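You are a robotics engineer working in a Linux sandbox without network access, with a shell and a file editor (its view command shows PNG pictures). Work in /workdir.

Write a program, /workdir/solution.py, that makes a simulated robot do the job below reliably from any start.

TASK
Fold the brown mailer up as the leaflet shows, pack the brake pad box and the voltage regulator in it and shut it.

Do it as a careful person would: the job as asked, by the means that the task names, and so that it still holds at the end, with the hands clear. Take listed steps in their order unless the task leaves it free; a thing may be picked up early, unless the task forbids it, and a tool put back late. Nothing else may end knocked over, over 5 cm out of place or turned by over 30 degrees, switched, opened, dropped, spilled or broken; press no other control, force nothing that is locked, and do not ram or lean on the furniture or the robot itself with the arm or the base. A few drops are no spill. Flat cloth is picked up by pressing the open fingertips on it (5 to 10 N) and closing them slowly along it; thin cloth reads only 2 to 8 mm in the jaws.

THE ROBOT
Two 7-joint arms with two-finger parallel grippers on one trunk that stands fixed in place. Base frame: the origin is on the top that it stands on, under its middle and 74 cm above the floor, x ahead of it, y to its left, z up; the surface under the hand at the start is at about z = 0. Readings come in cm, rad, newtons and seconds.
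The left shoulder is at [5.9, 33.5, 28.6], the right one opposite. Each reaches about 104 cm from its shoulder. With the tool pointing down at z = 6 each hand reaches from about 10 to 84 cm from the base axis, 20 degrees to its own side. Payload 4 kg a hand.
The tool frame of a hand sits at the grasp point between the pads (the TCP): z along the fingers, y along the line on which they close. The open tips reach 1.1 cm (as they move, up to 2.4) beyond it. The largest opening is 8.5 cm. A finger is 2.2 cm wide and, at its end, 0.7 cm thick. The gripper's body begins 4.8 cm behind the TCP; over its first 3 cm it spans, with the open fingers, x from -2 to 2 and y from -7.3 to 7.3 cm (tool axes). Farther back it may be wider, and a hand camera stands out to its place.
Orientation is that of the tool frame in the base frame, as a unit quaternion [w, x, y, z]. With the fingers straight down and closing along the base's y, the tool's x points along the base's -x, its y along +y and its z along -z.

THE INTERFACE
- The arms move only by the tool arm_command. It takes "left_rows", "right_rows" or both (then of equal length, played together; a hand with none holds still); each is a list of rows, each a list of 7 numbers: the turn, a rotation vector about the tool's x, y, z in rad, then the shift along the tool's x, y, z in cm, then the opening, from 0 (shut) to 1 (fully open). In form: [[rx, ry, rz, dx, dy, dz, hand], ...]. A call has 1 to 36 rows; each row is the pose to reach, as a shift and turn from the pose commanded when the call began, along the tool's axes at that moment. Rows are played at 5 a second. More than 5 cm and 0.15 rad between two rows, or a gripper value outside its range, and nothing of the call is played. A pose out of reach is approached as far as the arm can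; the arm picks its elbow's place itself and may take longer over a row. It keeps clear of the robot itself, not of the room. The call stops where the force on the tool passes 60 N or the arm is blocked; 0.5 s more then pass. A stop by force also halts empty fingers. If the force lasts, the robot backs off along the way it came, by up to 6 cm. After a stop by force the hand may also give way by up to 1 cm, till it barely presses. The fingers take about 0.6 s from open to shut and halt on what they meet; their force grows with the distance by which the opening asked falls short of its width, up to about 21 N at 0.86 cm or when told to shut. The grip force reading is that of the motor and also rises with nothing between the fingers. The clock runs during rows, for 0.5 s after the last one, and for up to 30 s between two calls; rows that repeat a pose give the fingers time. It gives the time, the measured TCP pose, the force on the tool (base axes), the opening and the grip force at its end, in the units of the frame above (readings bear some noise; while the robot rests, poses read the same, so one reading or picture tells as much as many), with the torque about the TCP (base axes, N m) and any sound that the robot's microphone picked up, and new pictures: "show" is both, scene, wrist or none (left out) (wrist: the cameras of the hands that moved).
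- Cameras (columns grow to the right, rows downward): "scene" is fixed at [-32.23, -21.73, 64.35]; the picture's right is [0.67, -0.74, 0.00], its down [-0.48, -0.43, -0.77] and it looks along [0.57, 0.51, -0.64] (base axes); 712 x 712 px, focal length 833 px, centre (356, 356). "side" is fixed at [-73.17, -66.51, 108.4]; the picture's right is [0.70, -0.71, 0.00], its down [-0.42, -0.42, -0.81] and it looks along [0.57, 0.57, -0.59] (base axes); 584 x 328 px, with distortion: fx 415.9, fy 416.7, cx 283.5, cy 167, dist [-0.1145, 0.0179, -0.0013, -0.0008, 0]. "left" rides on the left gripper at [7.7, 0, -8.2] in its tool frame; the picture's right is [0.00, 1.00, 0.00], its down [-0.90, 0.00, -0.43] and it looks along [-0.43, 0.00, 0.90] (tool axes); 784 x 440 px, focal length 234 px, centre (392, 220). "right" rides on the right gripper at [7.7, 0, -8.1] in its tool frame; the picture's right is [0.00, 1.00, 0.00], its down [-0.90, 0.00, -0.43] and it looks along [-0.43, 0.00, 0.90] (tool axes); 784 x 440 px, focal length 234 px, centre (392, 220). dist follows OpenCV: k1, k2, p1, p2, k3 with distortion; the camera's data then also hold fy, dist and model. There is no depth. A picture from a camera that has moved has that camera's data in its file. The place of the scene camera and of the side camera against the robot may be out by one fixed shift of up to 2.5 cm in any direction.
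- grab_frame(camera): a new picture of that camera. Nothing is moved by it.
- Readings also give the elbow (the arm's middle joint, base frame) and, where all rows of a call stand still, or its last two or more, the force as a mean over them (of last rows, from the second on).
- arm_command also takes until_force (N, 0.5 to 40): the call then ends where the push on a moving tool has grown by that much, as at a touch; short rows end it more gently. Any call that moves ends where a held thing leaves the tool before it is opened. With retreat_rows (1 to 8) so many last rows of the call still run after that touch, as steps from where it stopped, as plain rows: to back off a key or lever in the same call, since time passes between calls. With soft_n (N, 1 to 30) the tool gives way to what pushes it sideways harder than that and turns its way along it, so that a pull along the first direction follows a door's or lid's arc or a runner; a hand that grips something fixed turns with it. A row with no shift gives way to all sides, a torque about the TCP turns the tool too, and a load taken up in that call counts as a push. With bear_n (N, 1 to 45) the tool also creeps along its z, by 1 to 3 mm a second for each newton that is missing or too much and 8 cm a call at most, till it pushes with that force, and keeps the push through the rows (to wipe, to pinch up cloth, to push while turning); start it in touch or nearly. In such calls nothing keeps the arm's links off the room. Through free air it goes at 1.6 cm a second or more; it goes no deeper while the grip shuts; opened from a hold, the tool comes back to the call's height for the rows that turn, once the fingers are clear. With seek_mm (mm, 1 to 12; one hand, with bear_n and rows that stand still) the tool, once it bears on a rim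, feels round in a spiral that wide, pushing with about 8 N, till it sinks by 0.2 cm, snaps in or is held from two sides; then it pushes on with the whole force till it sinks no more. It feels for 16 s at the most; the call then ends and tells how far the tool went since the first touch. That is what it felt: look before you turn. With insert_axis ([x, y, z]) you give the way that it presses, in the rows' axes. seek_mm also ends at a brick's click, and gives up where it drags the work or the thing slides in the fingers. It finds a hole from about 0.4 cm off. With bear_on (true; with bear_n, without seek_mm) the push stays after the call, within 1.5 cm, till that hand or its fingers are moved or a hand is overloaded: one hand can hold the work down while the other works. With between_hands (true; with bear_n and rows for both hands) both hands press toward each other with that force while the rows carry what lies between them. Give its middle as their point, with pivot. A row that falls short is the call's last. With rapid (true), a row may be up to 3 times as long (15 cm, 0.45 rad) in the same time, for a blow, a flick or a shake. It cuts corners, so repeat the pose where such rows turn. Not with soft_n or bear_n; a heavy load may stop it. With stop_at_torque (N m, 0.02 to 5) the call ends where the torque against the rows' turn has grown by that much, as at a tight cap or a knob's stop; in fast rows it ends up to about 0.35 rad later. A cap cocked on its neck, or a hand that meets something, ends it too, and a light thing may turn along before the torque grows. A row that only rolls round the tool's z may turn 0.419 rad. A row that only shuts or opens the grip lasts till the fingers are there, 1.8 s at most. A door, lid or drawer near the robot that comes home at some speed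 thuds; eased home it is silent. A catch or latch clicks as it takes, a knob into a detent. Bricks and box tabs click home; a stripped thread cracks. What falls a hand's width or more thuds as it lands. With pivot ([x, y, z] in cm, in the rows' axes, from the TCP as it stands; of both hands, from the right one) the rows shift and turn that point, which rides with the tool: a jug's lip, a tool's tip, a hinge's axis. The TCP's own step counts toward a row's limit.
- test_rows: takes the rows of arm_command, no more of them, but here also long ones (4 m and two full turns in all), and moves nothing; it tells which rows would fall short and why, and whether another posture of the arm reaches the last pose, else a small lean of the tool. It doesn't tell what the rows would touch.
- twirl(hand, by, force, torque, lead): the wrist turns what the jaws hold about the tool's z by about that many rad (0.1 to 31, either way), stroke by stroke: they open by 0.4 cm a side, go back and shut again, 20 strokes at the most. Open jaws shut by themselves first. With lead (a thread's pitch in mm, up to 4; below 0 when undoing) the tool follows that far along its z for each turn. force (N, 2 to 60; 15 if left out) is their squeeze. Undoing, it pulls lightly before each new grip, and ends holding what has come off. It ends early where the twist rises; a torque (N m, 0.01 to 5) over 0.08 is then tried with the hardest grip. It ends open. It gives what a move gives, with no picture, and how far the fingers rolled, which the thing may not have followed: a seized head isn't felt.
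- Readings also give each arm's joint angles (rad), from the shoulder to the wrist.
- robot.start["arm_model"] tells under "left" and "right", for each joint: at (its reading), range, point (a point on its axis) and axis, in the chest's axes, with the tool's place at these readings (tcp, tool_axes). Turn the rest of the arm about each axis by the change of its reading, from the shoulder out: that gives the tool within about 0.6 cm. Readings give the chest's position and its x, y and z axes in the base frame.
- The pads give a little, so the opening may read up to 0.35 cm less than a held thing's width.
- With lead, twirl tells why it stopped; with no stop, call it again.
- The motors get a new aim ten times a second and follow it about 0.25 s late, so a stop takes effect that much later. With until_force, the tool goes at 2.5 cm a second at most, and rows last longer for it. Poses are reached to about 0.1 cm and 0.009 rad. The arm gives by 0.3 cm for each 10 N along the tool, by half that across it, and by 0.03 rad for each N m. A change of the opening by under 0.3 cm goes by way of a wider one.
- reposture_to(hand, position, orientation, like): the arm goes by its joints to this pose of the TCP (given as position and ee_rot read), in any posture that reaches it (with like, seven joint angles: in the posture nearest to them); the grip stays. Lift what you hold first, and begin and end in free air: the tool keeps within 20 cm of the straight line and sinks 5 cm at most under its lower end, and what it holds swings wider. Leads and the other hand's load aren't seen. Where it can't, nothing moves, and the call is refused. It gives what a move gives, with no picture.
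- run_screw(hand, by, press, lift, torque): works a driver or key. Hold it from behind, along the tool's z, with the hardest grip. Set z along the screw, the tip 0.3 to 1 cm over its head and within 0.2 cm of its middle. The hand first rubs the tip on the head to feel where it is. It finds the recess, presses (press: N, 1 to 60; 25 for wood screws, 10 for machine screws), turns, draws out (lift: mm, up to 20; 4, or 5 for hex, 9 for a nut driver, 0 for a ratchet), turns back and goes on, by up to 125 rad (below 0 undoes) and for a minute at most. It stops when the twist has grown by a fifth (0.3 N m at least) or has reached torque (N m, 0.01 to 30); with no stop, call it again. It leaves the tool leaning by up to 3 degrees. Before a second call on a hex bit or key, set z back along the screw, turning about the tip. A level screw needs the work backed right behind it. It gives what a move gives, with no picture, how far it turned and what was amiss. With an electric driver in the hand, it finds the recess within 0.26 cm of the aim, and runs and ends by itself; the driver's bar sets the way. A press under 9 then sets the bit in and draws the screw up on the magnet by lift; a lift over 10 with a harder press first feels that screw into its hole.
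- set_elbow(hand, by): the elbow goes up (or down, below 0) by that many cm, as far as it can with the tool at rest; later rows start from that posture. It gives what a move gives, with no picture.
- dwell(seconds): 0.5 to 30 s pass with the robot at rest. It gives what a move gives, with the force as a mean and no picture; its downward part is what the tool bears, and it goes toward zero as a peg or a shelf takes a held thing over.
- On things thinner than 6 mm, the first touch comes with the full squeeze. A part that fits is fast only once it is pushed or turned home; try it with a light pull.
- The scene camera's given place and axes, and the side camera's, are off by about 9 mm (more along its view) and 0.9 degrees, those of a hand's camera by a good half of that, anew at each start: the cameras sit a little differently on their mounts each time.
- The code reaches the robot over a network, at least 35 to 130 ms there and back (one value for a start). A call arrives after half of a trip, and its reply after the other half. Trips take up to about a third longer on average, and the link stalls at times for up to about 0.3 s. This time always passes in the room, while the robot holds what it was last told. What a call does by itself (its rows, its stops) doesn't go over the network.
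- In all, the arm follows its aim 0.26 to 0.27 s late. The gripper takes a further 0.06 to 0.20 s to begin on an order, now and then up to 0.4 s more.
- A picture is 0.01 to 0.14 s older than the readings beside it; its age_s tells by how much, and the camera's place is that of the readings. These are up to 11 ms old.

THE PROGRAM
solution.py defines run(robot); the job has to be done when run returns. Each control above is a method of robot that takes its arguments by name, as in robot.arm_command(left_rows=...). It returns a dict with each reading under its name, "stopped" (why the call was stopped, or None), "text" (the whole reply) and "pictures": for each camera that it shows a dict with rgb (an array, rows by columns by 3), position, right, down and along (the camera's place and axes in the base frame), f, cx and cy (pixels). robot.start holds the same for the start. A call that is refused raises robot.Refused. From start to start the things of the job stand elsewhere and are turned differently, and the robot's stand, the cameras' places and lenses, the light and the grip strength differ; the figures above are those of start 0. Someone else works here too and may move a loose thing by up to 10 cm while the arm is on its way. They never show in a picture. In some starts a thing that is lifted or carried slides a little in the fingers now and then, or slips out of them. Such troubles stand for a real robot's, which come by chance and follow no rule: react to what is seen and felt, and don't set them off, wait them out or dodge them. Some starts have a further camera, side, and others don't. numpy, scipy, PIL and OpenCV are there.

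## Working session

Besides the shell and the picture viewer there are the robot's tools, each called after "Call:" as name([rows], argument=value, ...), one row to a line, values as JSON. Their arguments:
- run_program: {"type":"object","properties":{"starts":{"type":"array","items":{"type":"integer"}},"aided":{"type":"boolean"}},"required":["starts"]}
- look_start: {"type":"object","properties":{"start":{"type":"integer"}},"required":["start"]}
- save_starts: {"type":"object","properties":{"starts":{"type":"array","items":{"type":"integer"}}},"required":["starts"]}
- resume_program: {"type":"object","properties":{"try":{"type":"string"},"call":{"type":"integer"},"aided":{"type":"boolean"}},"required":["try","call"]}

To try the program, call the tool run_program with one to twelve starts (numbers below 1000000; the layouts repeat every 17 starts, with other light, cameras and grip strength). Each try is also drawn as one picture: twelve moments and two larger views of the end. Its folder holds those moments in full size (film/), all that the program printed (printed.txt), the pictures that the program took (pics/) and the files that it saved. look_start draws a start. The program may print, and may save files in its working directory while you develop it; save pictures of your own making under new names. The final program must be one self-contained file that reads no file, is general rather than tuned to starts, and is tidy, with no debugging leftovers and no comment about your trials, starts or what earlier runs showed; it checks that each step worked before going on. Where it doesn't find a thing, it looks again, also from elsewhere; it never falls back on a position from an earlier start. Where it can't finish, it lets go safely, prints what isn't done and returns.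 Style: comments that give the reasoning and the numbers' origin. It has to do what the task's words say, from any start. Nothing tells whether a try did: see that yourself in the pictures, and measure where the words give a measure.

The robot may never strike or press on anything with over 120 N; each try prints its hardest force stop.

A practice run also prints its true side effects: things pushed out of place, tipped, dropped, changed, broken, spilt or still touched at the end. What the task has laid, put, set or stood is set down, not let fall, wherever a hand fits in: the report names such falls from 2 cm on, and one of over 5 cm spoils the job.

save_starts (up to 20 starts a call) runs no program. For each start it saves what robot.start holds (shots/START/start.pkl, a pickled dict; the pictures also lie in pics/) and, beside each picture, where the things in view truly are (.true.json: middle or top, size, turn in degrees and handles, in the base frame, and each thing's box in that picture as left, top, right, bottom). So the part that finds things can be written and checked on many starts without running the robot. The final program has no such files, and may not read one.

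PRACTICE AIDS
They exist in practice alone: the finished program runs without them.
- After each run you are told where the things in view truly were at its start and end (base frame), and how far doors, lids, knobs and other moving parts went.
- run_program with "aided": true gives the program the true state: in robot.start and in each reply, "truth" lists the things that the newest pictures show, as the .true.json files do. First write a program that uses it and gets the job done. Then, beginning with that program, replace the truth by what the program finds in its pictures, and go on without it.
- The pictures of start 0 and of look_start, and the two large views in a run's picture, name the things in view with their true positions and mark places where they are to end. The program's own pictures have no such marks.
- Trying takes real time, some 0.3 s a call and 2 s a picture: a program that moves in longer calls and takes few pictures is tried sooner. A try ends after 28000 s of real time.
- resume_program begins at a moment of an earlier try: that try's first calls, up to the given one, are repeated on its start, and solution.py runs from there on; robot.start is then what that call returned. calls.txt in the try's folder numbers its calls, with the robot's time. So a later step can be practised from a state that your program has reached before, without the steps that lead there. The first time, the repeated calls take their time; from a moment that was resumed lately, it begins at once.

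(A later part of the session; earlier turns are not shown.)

Call:
run_program(starts=[0,1,5,6,8,11], aided=true)

```text
start 0: the program ran to its end; ended at 475 s after 259 calls; force stops 0; side effects: none; picture: runs/046_start0/film.png
truly, at the start (base frame, cm): brown mailer middle [7.5, 16.0, 0.2], turned -75.0 degrees; brake pad box middle [31.9, 4.4, 0.9], turned 8.0 degrees; brown mailer inside top [7.9, 16.1, 0.3], turned -75.0 degrees; voltage regulator middle [26.4, 46.7, 0.9], turned -15.0 degrees; mailer leaflet middle [49.9, 19.5, 13.3], turned -88.0 degrees; brown mailer right lid wing middle [26.0, 10.5, 0.2], turned to 0.0 degrees (shut 90.0, open 0.0); brown mailer tuck flap middle [30.9, 22.2, 0.2], turned to -0.0 degrees (shut 90.0, open 0.0); red plug middle [23.2, -6.4, 0.7], turned -90.0 degrees; brown mailer right back ear middle [18.1, 7.7, 0.2], turned to 0.0 degrees (shut 90.0, open 0.0); brown mailer lid middle [23.4, 20.2, 0.2], turned to -0.0 degrees (shut 90.0, open 0.0); red plug middle [23.2, -11.6, 0.7], turned -90.0 degrees; brown mailer back wall middle [15.6, 18.1, 0.2], turned to -0.0 degrees (shut 90.0, open 0.0); blue plug middle [23.2, -14.9, 0.7], turned -90.0 degrees; brown mailer right wall top middle [11.5, 1.0, 0.2], turned to -0.0 degrees (shut 90.0, open 0.0); brown mailer right inner wall middle [12.3, -2.2, 0.2], turned to -0.0 degrees (shut 90.0, open 0.0); brown mailer right outer wall middle [10.6, 4.4, 0.2], turned to -0.0 degrees (shut 90.0, open 0.0)
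truly, at the end (base frame, cm): brown mailer middle [7.5, 16.0, 0.2], turned -75.0 degrees; brake pad box middle [31.9, 4.4, 0.9], turned 8.0 degrees; brown mailer inside top [7.9, 16.1, 0.3], turned -75.0 degrees; voltage regulator middle [34.1, 46.4, 0.9], turned 0.0 degrees; red plug middle [23.2, -11.6, 0.7], turned -90.0 degrees; red plug middle [23.2, -6.4, 0.7], turned -90.0 degrees; blue plug middle [23.2, -14.9, 0.7], turned -90.0 degrees; blue plug middle [23.2, -20.1, 0.7], turned -90.0 degrees; red lead middle [11.4, -9.0, 0.3]; brown mailer right lid wing middle [26.0, 10.5, 0.2], turned to 0.0 degrees (shut 90.0, open 0.0); brown mailer right inner wall middle [12.3, -2.2, 0.2], turned to -0.0 degrees (shut 90.0, open 0.0); brown mailer left lid wing middle [20.9, 29.9, 0.2], turned to 0.0 degrees (shut 90.0, open 0.0); blue lead middle [11.5, -17.5, 0.3]; brown mailer right back ear middle [18.1, 7.7, 0.2], turned to 0.0 degrees (shut 90.0, open 0.0); brown mailer right wall top middle [11.5, 1.0, 0.2], turned to -0.0 degrees (shut 90.0, open 0.0); brown mailer tuck flap middle [30.9, 22.2, 0.2], turned to -0.0 degrees (shut 90.0, open 0.0)
truly, parts that move: brown mailer right lid wing turns from 90 (shut) to 0 (open) degrees: 0 at the start, 0 to 0 on the way, 0 at the end; brown mailer tuck flap turns from 90 (shut) to 0 (open) degrees: -0 at the start, -0 to -0 on the way, -0 at the end; brown mailer right back ear turns from 90 (shut) to 0 (open) degrees: 0 at the start, 0 to 0 on the way, 0 at the end; brown mailer lid turns from 90 (shut) to 0 (open) degrees: -0 at the start, -0 to -0 on the way, -0 at the end; brown mailer back wall turns from 90 (shut) to 0 (open) degrees: -0 at the start, -0 to -0 on the way, -0 at the end; brown mailer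 right wall top turns from 90 (shut) to 0 (open) degrees: -0 at the start, -0 to -0 on the way, -0 at the end; brown mailer right inner wall turns from 90 (shut) to 0 (open) degrees: -0 at the start, -0 to -0 on the way, -0 at the end; brown mailer right outer wall turns from 90 (shut) to 0 (open) degrees: -0 at the start, -0 to -0 on the way, -0 at the end
Trying to set the brake pad box aside: the brake pad box could not be gripped
Trying to set the brake pad box aside: the brake pad box could not be gripped
Trying to set the brake pad box aside: the brake pad box could not be gripped
Trying to set the brake pad box aside: the brake pad box could not be gripped
Not done: set the brake pad box aside; fold up the back wall; fold up the front wall; fold in the right front ear; fold in the right back ear; fold in the left front ear; fold in the left back ear; roll over the left side wall; roll over the right side wall; pack the voltage regulator; pack the brake pad box; shut the lid

start 1: the program ran to its end; ended at 987 s after 404 calls; force stops 0; side effects: returns regulator on the floor; returns regulator was dropped, not set down; picture: runs/046_start1/film.png
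truly, at the start (base frame, cm): brown mailer middle [14.2, 12.8, 0.2], turned -79.0 degrees; brake pad box middle [28.9, -4.5, 0.9], turned -26.0 degrees; brown mailer inside top [14.6, 12.8, 0.3], turned -79.0 degrees; voltage regulator middle [32.1, 38.9, 0.9], turned 150.0 degrees; brown mailer right lid wing middle [32.3, 6.0, 0.2], turned to 0.0 degrees (shut 90.0, open 0.0); mailer leaflet middle [51.7, 19.7, 13.3], turned -90.0 degrees; brown mailer tuck flap middle [38.0, 17.3, 0.2], turned to -0.0 degrees (shut 90.0, open 0.0); brown mailer lid middle [30.4, 15.8, 0.2], turned to -0.0 degrees (shut 90.0, open 0.0); brown mailer right back ear middle [24.3, 3.7, 0.2], turned to 0.0 degrees (shut 90.0, open 0.0); brown mailer back wall middle [22.4, 14.3, 0.2], turned to -0.0 degrees (shut 90.0, open 0.0); brown mailer right outer wall middle [16.5, 1.0, 0.2], turned to -0.0 degrees (shut 90.0, open 0.0); red plug middle [23.2, -11.4, 0.7], turned -90.0 degrees; brown mailer right wall top middle [17.1, -2.4, 0.2], turned to -0.0 degrees (shut 90.0, open 0.0); brown mailer left lid wing middle [28.5, 25.7, 0.2], turned to 0.0 degrees (shut 90.0, open 0.0); brown mailer right inner wall middle [17.8, -5.8, 0.2], turned to -0.0 degrees (shut 90.0, open 0.0); brown mailer left back ear middle [20.3, 24.9, 0.2], turned to 0.0 degrees (shut 90.0, open 0.0)
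truly, at the end (base frame, cm): brown mailer middle [28.5, 18.1, 0.2], turned -89.0 degrees; brake pad box middle [34.2, -11.5, 0.9], turned 0.0 degrees; brown mailer inside top [28.9, 18.1, 0.3], turned -89.0 degrees; voltage regulator middle [43.2, 68.4, -73.1], turned -179.0 degrees; brown mailer right lid wing middle [36.6, 8.1, 10.9], turned to -0.2 degrees (shut 90.0, open 0.0); brown mailer left lid wing middle [36.4, 28.1, 10.9], turned to -0.5 degrees (shut 90.0, open 0.0); red plug middle [23.2, -11.4, 0.7], turned -90.0 degrees; red plug middle [23.2, -16.6, 0.7], turned -90.0 degrees; brown mailer right wall top middle [28.6, 9.5, 6.4], turned to 91.9 degrees (shut 90.0, open 0.0); blue plug middle [23.2, -19.9, 0.7], turned -90.0 degrees; brown mailer left wall top middle [28.4, 26.6, 6.4], turned to 91.9 degrees (shut 90.0, open 0.0); brown mailer right back ear middle [31.8, 9.6, 3.4], turned to 89.4 degrees (shut 90.0, open 0.0); brown mailer right outer wall middle [28.6, 9.2, 3.3], turned to 89.5 degrees (shut 90.0, open 0.0); brown mailer right inner wall middle [28.6, 9.9, 3.4], turned to 87.5 degrees (shut 90.0, open 0.0); blue plug middle [23.2, -25.1, 0.7], turned -90.0 degrees; brown mailer right front ear middle [25.4, 9.5, 3.4], turned to 89.4 degrees (shut 90.0, open 0.0)
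truly, parts that move: brown mailer right lid wing turns from 90 (shut) to 0 (open) degrees: 0 at the start, -0.2 to 0.3 on the way, -0.2 at the end; brown mailer tuck flap turns from 90 (shut) to 0 (open) degrees: -0 at the start, -29.4 to 76.4 on the way, 3.8 at the end; brown mailer lid turns from 90 (shut) to 0 (open) degrees: -0 at the start, -45.2 to 8.8 on the way, -20.4 at the end; brown mailer right back ear turns from 90 (shut) to 0 (open) degrees: 0 at the start, -59 to 172 on the way, 89.4 at the end; brown mailer back wall turns from 90 (shut) to 0 (open) degrees: -0 at the start, -0.1 to 158.4 on the way, 84.3 at the end; brown mailer right outer wall turns from 90 (shut) to 0 (open) degrees: -0 at the start, -0 to 91.3 on the way, 89.5 at the end; brown mailer right wall top turns from 90 (shut) to 0 (open) degrees: -0 at the start, -0 to 92.4 on the way, 91.9 at the end; brown mailer left lid wing turns from 90 (shut) to 0 (open) degrees: 0 at the start, -0.6 to 0.4 on the way, -0.5 at the end
Trying to pack the voltage regulator: the voltage regulator is not to be seen
Trying to pack the voltage regulator: the voltage regulator is not to be seen
Trying to pack the voltage regulator: the voltage regulator is not to be seen
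Trying to pack the voltage regulator: the voltage regulator is not to be seen
Not done: pack the voltage regulator; pack the brake pad box; shut the lid

start 5: the program ran to its end; ended at 955 s after 370 calls; force stops 0; side effects: none; picture: runs/046_start5/film.png
truly, at the start (base frame, cm): brown mailer middle [5.5, 18.0, 0.2], turned -87.0 degrees; brake pad box middle [22.5, -6.2, 0.9], turned 5.0 degrees; brown mailer inside top [5.9, 18.0, 0.3], turned -87.0 degrees; voltage regulator middle [23.1, 37.2, 0.9], turned -102.0 degrees; mailer leaflet middle [51.0, 17.9, 13.3], turned -86.0 degrees; brown mailer right lid wing middle [22.4, 8.8, 0.2], turned to 0.0 degrees (shut 90.0, open 0.0); red plug middle [23.2, -11.4, 0.7], turned -90.0 degrees; brown mailer tuck flap middle [29.7, 19.1, 0.2], turned to -0.0 degrees (shut 90.0, open 0.0); red plug middle [23.2, -16.6, 0.7], turned -90.0 degrees; brown mailer lid middle [22.0, 18.8, 0.2], turned to -0.0 degrees (shut 90.0, open 0.0); blue plug middle [23.2, -19.9, 0.7], turned -90.0 degrees; brown mailer right back ear middle [14.2, 7.6, 0.2], turned to 0.0 degrees (shut 90.0, open 0.0); blue plug middle [23.2, -25.1, 0.7], turned -90.0 degrees; brown mailer back wall middle [13.9, 18.4, 0.2], turned to -0.0 degrees (shut 90.0, open 0.0); red lead middle [11.4, -14.0, 0.3]; brown mailer right inner wall middle [6.4, -0.9, 0.2], turned to -0.0 degrees (shut 90.0, open 0.0)
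truly, at the end (base frame, cm): brown mailer middle [28.0, 18.2, 0.2], turned -90.0 degrees; brake pad box middle [28.1, 14.4, 1.2], turned 180.0 degrees; brown mailer inside top [28.4, 18.2, 0.3], turned -90.0 degrees; voltage regulator middle [28.5, 21.6, 1.2], turned -180.0 degrees; red plug middle [23.2, -11.4, 0.7], turned -90.0 degrees; red plug middle [23.2, -16.6, 0.7], turned -90.0 degrees; brown mailer right wall top middle [28.0, 9.7, 6.4], turned to 91.3 degrees (shut 90.0, open 0.0); blue plug middle [23.2, -19.9, 0.7], turned -90.0 degrees; brown mailer left wall top middle [28.0, 26.7, 6.4], turned to 91.5 degrees (shut 90.0, open 0.0); brown mailer right outer wall middle [28.0, 9.3, 3.3], turned to 89.6 degrees (shut 90.0, open 0.0); brown mailer right inner wall middle [28.0, 10.0, 3.4], turned to 88.0 degrees (shut 90.0, open 0.0); brown mailer right lid wing middle [28.1, 10.9, 4.0], turned to 101.3 degrees (shut 90.0, open 0.0); blue plug middle [23.2, -25.1, 0.7], turned -90.0 degrees; brown mailer right front ear middle [24.7, 9.7, 3.4], turned to 89.4 degrees (shut 90.0, open 0.0); brown mailer left back ear middle [30.8, 26.7, 3.1], turned to 89.5 degrees (shut 90.0, open 0.0); brown mailer left outer wall middle [28.0, 27.0, 3.3], turned to 89.6 degrees (shut 90.0, open 0.0)
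truly, parts that move: brown mailer right lid wing turns from 90 (shut) to 0 (open) degrees: 0 at the start, -1.2 to 172 on the way, 101.3 at the end; brown mailer tuck flap turns from 90 (shut) to 0 (open) degrees: -0 at the start, -29.1 to 110.6 on the way, 88 at the end; brown mailer lid turns from 90 (shut) to 0 (open) degrees: -0 at the start, -48.7 to 91.5 on the way, 91.4 at the end; brown mailer right back ear turns from 90 (shut) to 0 (open) degrees: 0 at the start, -64.1 to 172 on the way, 89.5 at the end; brown mailer back wall turns from 90 (shut) to 0 (open) degrees: -0 at the start, -0.1 to 159.9 on the way, 91.2 at the end; brown mailer right inner wall turns from 90 (shut) to 0 (open) degrees: -0 at the start, -0 to 109.4 on the way, 88 at the end; brown mailer left lid wing turns from 90 (shut) to 0 (open) degrees: 0 at the start, -0.1 to 172 on the way, 101.2 at the end; brown mailer left back ear turns from 90 (shut) to 0 (open) degrees: 0 at the start, -64.1 to 172 on the way, 89.5 at the end
The mailer is folded, packed and shut.

start 6: the program ran to its end; ended at 994 s after 385 calls; force stops 0; side effects: none; picture: runs/046_start6/film.png
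truly, at the start (base frame, cm): brown mailer middle [12.8, 15.7, 0.2], turned -85.0 degrees; brake pad box middle [31.0, -2.2, 0.9], turned -40.0 degrees; brown mailer inside top [13.2, 15.7, 0.3], turned -85.0 degrees; voltage regulator middle [18.7, 42.0, 0.9], turned 27.0 degrees; mailer leaflet middle [51.2, 18.5, 13.3], turned -87.0 degrees; brown mailer right lid wing middle [30.0, 7.0, 0.2], turned to 0.0 degrees (shut 90.0, open 0.0); brown mailer tuck flap middle [37.0, 17.6, 0.2], turned to -0.0 degrees (shut 90.0, open 0.0); brown mailer lid middle [29.2, 17.0, 0.2], turned to -0.0 degrees (shut 90.0, open 0.0); brown mailer right back ear middle [21.8, 5.6, 0.2], turned to 0.0 degrees (shut 90.0, open 0.0); brown mailer back wall middle [21.1, 16.4, 0.2], turned to -0.0 degrees (shut 90.0, open 0.0); red plug middle [23.2, -11.4, 0.7], turned -90.0 degrees; brown mailer left lid wing middle [28.4, 27.0, 0.2], turned to 0.0 degrees (shut 90.0, open 0.0); brown mailer right outer wall middle [13.8, 3.7, 0.2], turned to -0.0 degrees (shut 90.0, open 0.0); brown mailer right wall top middle [14.1, 0.3, 0.2], turned to -0.0 degrees (shut 90.0, open 0.0); brown mailer right inner wall middle [14.3, -3.1, 0.2], turned to -0.0 degrees (shut 90.0, open 0.0); red plug middle [23.2, -16.6, 0.7], turned -90.0 degrees
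truly, at the end (base frame, cm): brown mailer middle [28.2, 18.0, 0.2], turned -89.0 degrees; brake pad box middle [28.5, 14.4, 1.2], turned 0.0 degrees; brown mailer inside top [28.6, 18.0, 0.3], turned -89.0 degrees; voltage regulator middle [28.7, 21.7, 1.2], turned 1.0 degrees; red plug middle [23.2, -11.4, 0.7], turned -90.0 degrees; red plug middle [23.2, -16.6, 0.7], turned -90.0 degrees; brown mailer right wall top middle [28.4, 9.5, 6.4], turned to 92.9 degrees (shut 90.0, open 0.0); blue plug middle [23.2, -19.9, 0.7], turned -90.0 degrees; brown mailer left wall top middle [28.1, 26.5, 6.4], turned to 93.0 degrees (shut 90.0, open 0.0); brown mailer right outer wall middle [28.4, 9.2, 3.3], turned to 89.6 degrees (shut 90.0, open 0.0); brown mailer right back ear middle [31.2, 9.6, 3.1], turned to 89.5 degrees (shut 90.0, open 0.0); brown mailer right inner wall middle [28.4, 9.9, 3.4], turned to 86.4 degrees (shut 90.0, open 0.0); brown mailer right lid wing middle [28.5, 10.5, 3.9], turned to 94.7 degrees (shut 90.0, open 0.0); blue plug middle [23.2, -25.1, 0.7], turned -90.0 degrees; brown mailer right front ear middle [25.2, 9.5, 3.4], turned to 89.4 degrees (shut 90.0, open 0.0); brown mailer left back ear middle [30.9, 26.6, 3.1], turned to 89.5 degrees (shut 90.0, open 0.0)
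truly, parts that move: brown mailer right lid wing turns from 90 (shut) to 0 (open) degrees: 0 at the start, 0 to 172 on the way, 94.7 at the end; brown mailer tuck flap turns from 90 (shut) to 0 (open) degrees: -0 at the start, -28.7 to 114.1 on the way, 88 at the end; brown mailer lid turns from 90 (shut) to 0 (open) degrees: -0 at the start, -47.6 to 91.5 on the way, 91.4 at the end; brown mailer right back ear turns from 90 (shut) to 0 (open) degrees: 0 at the start, -63.6 to 172 on the way, 89.5 at the end; brown mailer back wall turns from 90 (shut) to 0 (open) degrees: -0 at the start, -0.1 to 159.8 on the way, 91.2 at the end; brown mailer left lid wing turns from 90 (shut) to 0 (open) degrees: 0 at the start, -0.6 to 172 on the way, 101.4 at the end; brown mailer right outer wall turns from 90 (shut) to 0 (open) degrees: -0 at the start, -0 to 90.9 on the way, 89.6 at the end; brown mailer right wall top turns from 90 (shut) to 0 (open) degrees: -0 at the start, -0 to 94.1 on the way, 92.9 at the end
The mailer is folded, packed and shut.

start 8: the program ran to its end; ended at 1037 s after 367 calls; force stops 2, the hardest at 72 N; side effects: none; picture: runs/046_start8/film.png
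truly, at the start (base frame, cm): brown mailer middle [9.8, 16.9, 0.2], turned -64.0 degrees; brake pad box middle [31.9, -1.0, 0.9], turned 85.0 degrees; brown mailer inside top [10.1, 17.1, 0.3], turned -64.0 degrees; voltage regulator middle [30.6, 38.1, 0.9], turned -52.0 degrees; mailer leaflet middle [51.5, 20.9, 13.3], turned -81.0 degrees; brown mailer right lid wing middle [28.9, 15.2, 0.2], turned to 0.0 degrees (shut 90.0, open 0.0); brown mailer right back ear middle [21.8, 10.9, 0.2], turned to 0.0 degrees (shut 90.0, open 0.0); brown mailer right inner wall middle [18.1, 0.0, 0.2], turned to -0.0 degrees (shut 90.0, open 0.0); brown mailer right wall top middle [16.6, 3.0, 0.2], turned to -0.0 degrees (shut 90.0, open 0.0); red plug middle [23.2, -11.4, 0.7], turned -90.0 degrees; brown mailer right outer wall middle [15.1, 6.2, 0.2], turned to -0.0 degrees (shut 90.0, open 0.0); brown mailer lid middle [24.5, 24.2, 0.2], turned to -0.0 degrees (shut 90.0, open 0.0); brown mailer tuck flap middle [31.5, 27.7, 0.2], turned to -0.0 degrees (shut 90.0, open 0.0); brown mailer back wall middle [17.2, 20.6, 0.2], turned to -0.0 degrees (shut 90.0, open 0.0); red plug middle [23.2, -16.6, 0.7], turned -90.0 degrees; blue plug middle [23.2, -19.9, 0.7], turned -90.0 degrees
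truly, at the end (base frame, cm): brown mailer middle [28.6, 15.0, 0.2], turned -89.0 degrees; brake pad box middle [33.9, -11.5, 0.9], turned -180.0 degrees; brown mailer inside top [29.0, 15.1, 0.3], turned -89.0 degrees; voltage regulator middle [33.8, 46.5, 0.9], turned 0.0 degrees; brown mailer right lid wing middle [40.3, 5.3, 9.5], turned to 1.2 degrees (shut 90.0, open 0.0); brown mailer right inner wall middle [29.0, -3.8, 1.4], turned to 0.2 degrees (shut 90.0, open 0.0); brown mailer right wall top middle [28.9, -0.4, 1.0], turned to -0.5 degrees (shut 90.0, open 0.0); red plug middle [23.2, -11.4, 0.7], turned -90.0 degrees; brown mailer right back ear middle [33.8, 6.9, 3.9], turned to 94.9 degrees (shut 90.0, open 0.0); red plug middle [23.2, -16.6, 0.7], turned -90.0 degrees; brown mailer right outer wall middle [28.8, 3.1, 0.5], turned to 7.0 degrees (shut 90.0, open 0.0); brown mailer right front ear middle [25.8, 6.2, 3.2], turned to 82.5 degrees (shut 90.0, open 0.0); brown mailer left inner wall middle [28.3, 31.0, 3.7], turned to 43.1 degrees (shut 90.0, open 0.0); blue plug middle [23.2, -19.9, 0.7], turned -90.0 degrees; brown mailer left lid wing middle [40.0, 25.3, 9.4], turned to -0.4 degrees (shut 90.0, open 0.0); brown mailer tuck flap middle [44.4, 15.4, 16.0], turned to 4.5 degrees (shut 90.0, open 0.0)
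truly, parts that move: brown mailer right lid wing turns from 90 (shut) to 0 (open) degrees: 0 at the start, -0.7 to 1.3 on the way, 1.2 at the end; brown mailer right back ear turns from 90 (shut) to 0 (open) degrees: 0 at the start, -65.8 to 172 on the way, 94.9 at the end; brown mailer right inner wall turns from 90 (shut) to 0 (open) degrees: -0 at the start, -0 to 1 on the way, 0.2 at the end; brown mailer right wall top turns from 90 (shut) to 0 (open) degrees: -0 at the start, -0.6 to 1.2 on the way, -0.5 at the end; brown mailer right outer wall turns from 90 (shut) to 0 (open) degrees: -0 at the start, -0 to 39.5 on the way, 7 at the end; brown mailer lid turns from 90 (shut) to 0 (open) degrees: -0 at the start, -46.9 to 8 on the way, 0.7 at the end; brown mailer tuck flap turns from 90 (shut) to 0 (open) degrees: -0 at the start, -27.8 to 73.6 on the way, 4.5 at the end; brown mailer back wall turns from 90 (shut) to 0 (open) degrees: -0 at the start, -0.1 to 160.5 on the way, 55 at the end
Trying to roll over the left side wall: the left side wall's tab did not click home
Trying to roll over the left side wall: stopped in row 26 (left hand): the force on the tool passed its limit at 72 N (the readings are from after the stop); the commanded pose is now the measured one
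Trying to roll over the left side wall: stopped in row 6 (right hand): the force on the tool passed its limit at 60 N (the readings are from after the stop); the commanded pose is now the measured one
Trying to roll over the left side wall: the left side wall did not roll over
Not done: roll over the left side wall; roll over the right side wall; pack the voltage regulator; pack the brake pad box; shut the lid

start 11: the program ran to its end; ended at 950 s after 369 calls; force stops 0; side effects: returns regulator on the floor; returns regulator was dropped, not set down; picture: runs/046_start11/film.png
truly, at the start (base frame, cm): brown mailer middle [14.3, 16.2, 0.2], turned -65.0 degrees; brake pad box middle [34.1, -12.3, 0.9], turned 97.0 degrees; brown mailer inside top [14.7, 16.4, 0.3], turned -65.0 degrees; voltage regulator middle [26.4, 38.2, 0.9], turned 170.0 degrees; mailer leaflet middle [51.4, 20.3, 13.3], turned -84.0 degrees; brown mailer right lid wing middle [33.4, 14.0, 0.2], turned to 0.0 degrees (shut 90.0, open 0.0); brown mailer right back ear middle [26.2, 9.9, 0.2], turned to 0.0 degrees (shut 90.0, open 0.0); brown mailer tuck flap middle [36.3, 26.3, 0.2], turned to -0.0 degrees (shut 90.0, open 0.0); brown mailer lid middle [29.3, 23.1, 0.2], turned to -0.0 degrees (shut 90.0, open 0.0); brown mailer right inner wall middle [22.2, -0.9, 0.2], turned to -0.0 degrees (shut 90.0, open 0.0); brown mailer right wall top middle [20.8, 2.1, 0.2], turned to -0.0 degrees (shut 90.0, open 0.0); brown mailer back wall middle [21.9, 19.7, 0.2], turned to -0.0 degrees (shut 90.0, open 0.0); brown mailer right outer wall middle [19.3, 5.3, 0.2], turned to -0.0 degrees (shut 90.0, open 0.0); red plug middle [23.2, -11.4, 0.7], turned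 -90.0 degrees; brown mailer left lid wing middle [25.1, 32.2, 0.2], turned to 0.0 degrees (shut 90.0, open 0.0); red plug middle [23.2, -16.6, 0.7], turned -90.0 degrees
truly, at the end (base frame, cm): brown mailer middle [27.7, 18.5, 0.2], turned -91.0 degrees; brake pad box middle [34.0, -11.3, 0.9], turned 180.0 degrees; brown mailer inside top [28.1, 18.5, 0.3], turned -91.0 degrees; voltage regulator middle [42.3, 69.7, -73.1], turned -180.0 degrees; brown mailer right lid wing middle [35.3, 8.3, 10.9], turned to -0.3 degrees (shut 90.0, open 0.0); brown mailer left lid wing middle [35.7, 28.3, 10.9], turned to -0.4 degrees (shut 90.0, open 0.0); red plug middle [23.2, -11.4, 0.7], turned -90.0 degrees; red plug middle [23.2, -16.6, 0.7], turned -90.0 degrees; blue plug middle [23.2, -19.9, 0.7], turned -90.0 degrees; brown mailer right wall top middle [27.5, 10.0, 6.4], turned to 94.0 degrees (shut 90.0, open 0.0); brown mailer left wall top middle [27.9, 27.0, 6.4], turned to 94.6 degrees (shut 90.0, open 0.0); brown mailer right back ear middle [30.6, 9.9, 3.3], turned to 89.4 degrees (shut 90.0, open 0.0); brown mailer right outer wall middle [27.5, 9.6, 3.3], turned to 89.5 degrees (shut 90.0, open 0.0); blue plug middle [23.2, -25.1, 0.7], turned -90.0 degrees; brown mailer tuck flap middle [38.7, 18.2, 18.0], turned to 4.1 degrees (shut 90.0, open 0.0); brown mailer right inner wall middle [27.5, 10.4, 3.3], turned to 85.3 degrees (shut 90.0, open 0.0)
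truly, parts that move: brown mailer right lid wing turns from 90 (shut) to 0 (open) degrees: 0 at the start, -0.4 to 0.3 on the way, -0.3 at the end; brown mailer right back ear turns from 90 (shut) to 0 (open) degrees: 0 at the start, -60.9 to 172 on the way, 89.4 at the end; brown mailer tuck flap turns from 90 (shut) to 0 (open) degrees: -0 at the start, -28.7 to 79.3 on the way, 4.1 at the end; brown mailer lid turns from 90 (shut) to 0 (open) degrees: -0 at the start, -46.9 to 6.2 on the way, -21.5 at the end; brown mailer right inner wall turns from 90 (shut) to 0 (open) degrees: -0 at the start, -0 to 108.7 on the way, 85.3 at the end; brown mailer right wall top turns from 90 (shut) to 0 (open) degrees: -0 at the start, -0 to 96.9 on the way, 94 at the end; brown mailer back wall turns from 90 (shut) to 0 (open) degrees: -0 at the start, -0.1 to 158.7 on the way, 85.7 at the end; brown mailer right outer wall turns from 90 (shut) to 0 (open) degrees: -0 at the start, -0 to 90.7 on the way, 89.5 at the end
Trying to pack the voltage regulator: the voltage regulator is not to be seen
Trying to pack the voltage regulator: the voltage regulator is not to be seen
Trying to pack the voltage regulator: the voltage regulator is not to be seen
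Trying to pack the voltage regulator: the voltage regulator is not to be seen
Not done: pack the voltage regulator; pack the brake pad box; shut the lid
```

```bash
cd /workdir/dev; ./L
```

```text
== 046_start0
 steps 0 19 29 | worst looks [(0.17, '90'), (0.18, '150'), (0.18, '210')] [(0.9, '150'), (0.9, '210'), (0.91, '90')]
PRINT Trying to set the brake pad box aside: the brake pad box could not be gripped
PRINT Trying to set the brake pad box aside: the brake pad box could not be gripped
PRINT Trying to set the brake pad box aside: the brake pad box could not be gripped
PRINT Trying to set the brake pad box aside: the brake pad box could not be gripped
PRINT Not done: set the brake pad box aside; fold up the back wall; fold up the front wall; fold in the right front ear; fold in the right back ear; fold in the left front ear; fold in the left back ear; roll over the left side wa
END 259 590 F=nan B=-0 L=-0 T=-0 lFe=nan rFe=-0 lBe=0 rBe=0 lO=-0 lT=-0 lI=-0 rO=-0 rT=-0 rI=-0 lW=0 rW=0 x=8 y=16 yaw=15
== 046_start1
 steps 0 19 41 51 138 172 183 195 218 255 279 314 | worst looks [(0.2, '119'), (0.23, '71'), (0.24, '226')] [(0.73, '119'), (0.79, '249'), (0.8, '189')]
PRINT Trying to pack the voltage regulator: the voltage regulator is not to be seen
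PRINT Trying to pack the voltage regulator: the voltage regulator is not to be seen
PRINT Trying to pack the voltage regulator: the voltage regulator is not to be seen
PRINT Trying to pack the voltage regulator: the voltage regulator is not to be seen
PRINT Not done: pack the voltage regulator; pack the brake pad box; shut the lid
END 404 1440 F=84 B=84 L=-20 T=4 lFe=89 rFe=89 lBe=89 rBe=89 lO=90 lT=92 lI=87 rO=90 rT=92 rI=88 lW=-0 rW=-0 x=28 y=18 yaw=1
== 046_start11
 steps 0 19 29 39 117 150 161 173 196 208 234 269 | worst looks [(0.2, '181'), (0.21, '54'), (0.23, '98')] [(0.68, '98'), (0.76, '86'), (0.81, '149')]
PRINT Trying to pack the voltage regulator: the voltage regulator is not to be seen
PRINT Trying to pack the voltage regulator: the voltage regulator is not to be seen
PRINT Trying to pack the voltage regulator: the voltage regulator is not to be seen
PRINT Trying to pack the voltage regulator: the voltage regulator is not to be seen
PRINT Not done: pack the voltage regulator; pack the brake pad box; shut the lid
END 369 1374 F=86 B=86 L=-22 T=4 lFe=89 rFe=89 lBe=89 rBe=89 lO=90 lT=95 lI=85 rO=90 rT=94 rI=85 lW=-0 rW=-0 x=28 y=18 yaw=-1
== 046_start5
 steps 0 19 29 39 104 138 149 184 207 219 243 278 299 318 | worst looks [(0.27, '73'), (0.43, '85'), (0.49, '369')] [(0.62, '85'), (0.74, '324'), (0.76, '213')]
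PRINT The mailer is folded, packed and shut.
END 370 1487 F=84 B=91 L=91 T=88 lFe=89 rFe=89 lBe=90 rBe=90 lO=90 lT=92 lI=88 rO=90 rT=91 rI=88 lW=101 rW=101 x=28 y=18 yaw=0
== 046_start6
 steps 0 19 29 39 118 152 163 175 198 235 258 293 314 333 | worst looks [(0.15, '183'), (0.16, '45'), (0.18, '367')] [(0.68, '99'), (0.78, '339'), (0.83, '229')]
PRINT The mailer is folded, packed and shut.
END 385 1522 F=84 B=91 L=91 T=88 lFe=89 rFe=89 lBe=90 rBe=90 lO=90 lT=93 lI=86 rO=90 rT=93 rI=86 lW=101 rW=95 x=28 y=18 yaw=1
== 046_start8
 steps 0 19 29 39 109 142 153 165 188 200 | worst looks [(2.53, '354'), (2.66, '339'), (2.67, '345')] [(0.42, '325'), (0.43, '339'), (0.47, '331')]
PRINT Trying to roll over the left side wall: the left side wall's tab did not click home
 263 side_wall:1242 L [29.8 25.7 6.6] err[-0.22 -0.96 2.98] rot0.19 F[-1 -0 6] w4.20 STOP in row 26 (left hand): the force on the tool passed its limit at 72 N (the reading stops so far: 1, the hardest at 72 N | box 28.7 18.2 -1 B
PRINT Trying to roll over the left side wall: stopped in row 26 (left hand): the force on the tool passed its limit at 72 N (the readings are from after the stop); the commanded pose is now the measured one
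 308 park:285 L [29.9 27.4 18.9] err[-4.14 -20.65 -5.1 ] rot0.78 F[-2 1 -1] w0.42 STOP in row 6 (right hand): the force on the tool passed its limit at 60 N (the reading stops so far: 2, the hardest at 72 N | box 26.9 20.9 15 tilt
PRINT Trying to roll over the left side wall: stopped in row 6 (right hand): the force on the tool passed its limit at 60 N (the readings are from after the stop); the commanded pose is now the measured one
PRINT Trying to roll over the left side wall: the left side wall did not roll over
PRINT Not done: roll over the left side wall; roll over the right side wall; pack the voltage regulator; pack the brake pad box; shut the lid
END 367 1544 F=88 B=55 L=1 T=4 lFe=90 rFe=82 lBe=71 rBe=95 lO=0 lT=42 lI=43 rO=7 rT=-0 rI=0 lW=-0 rW=1 x=29 y=15 yaw=1
```

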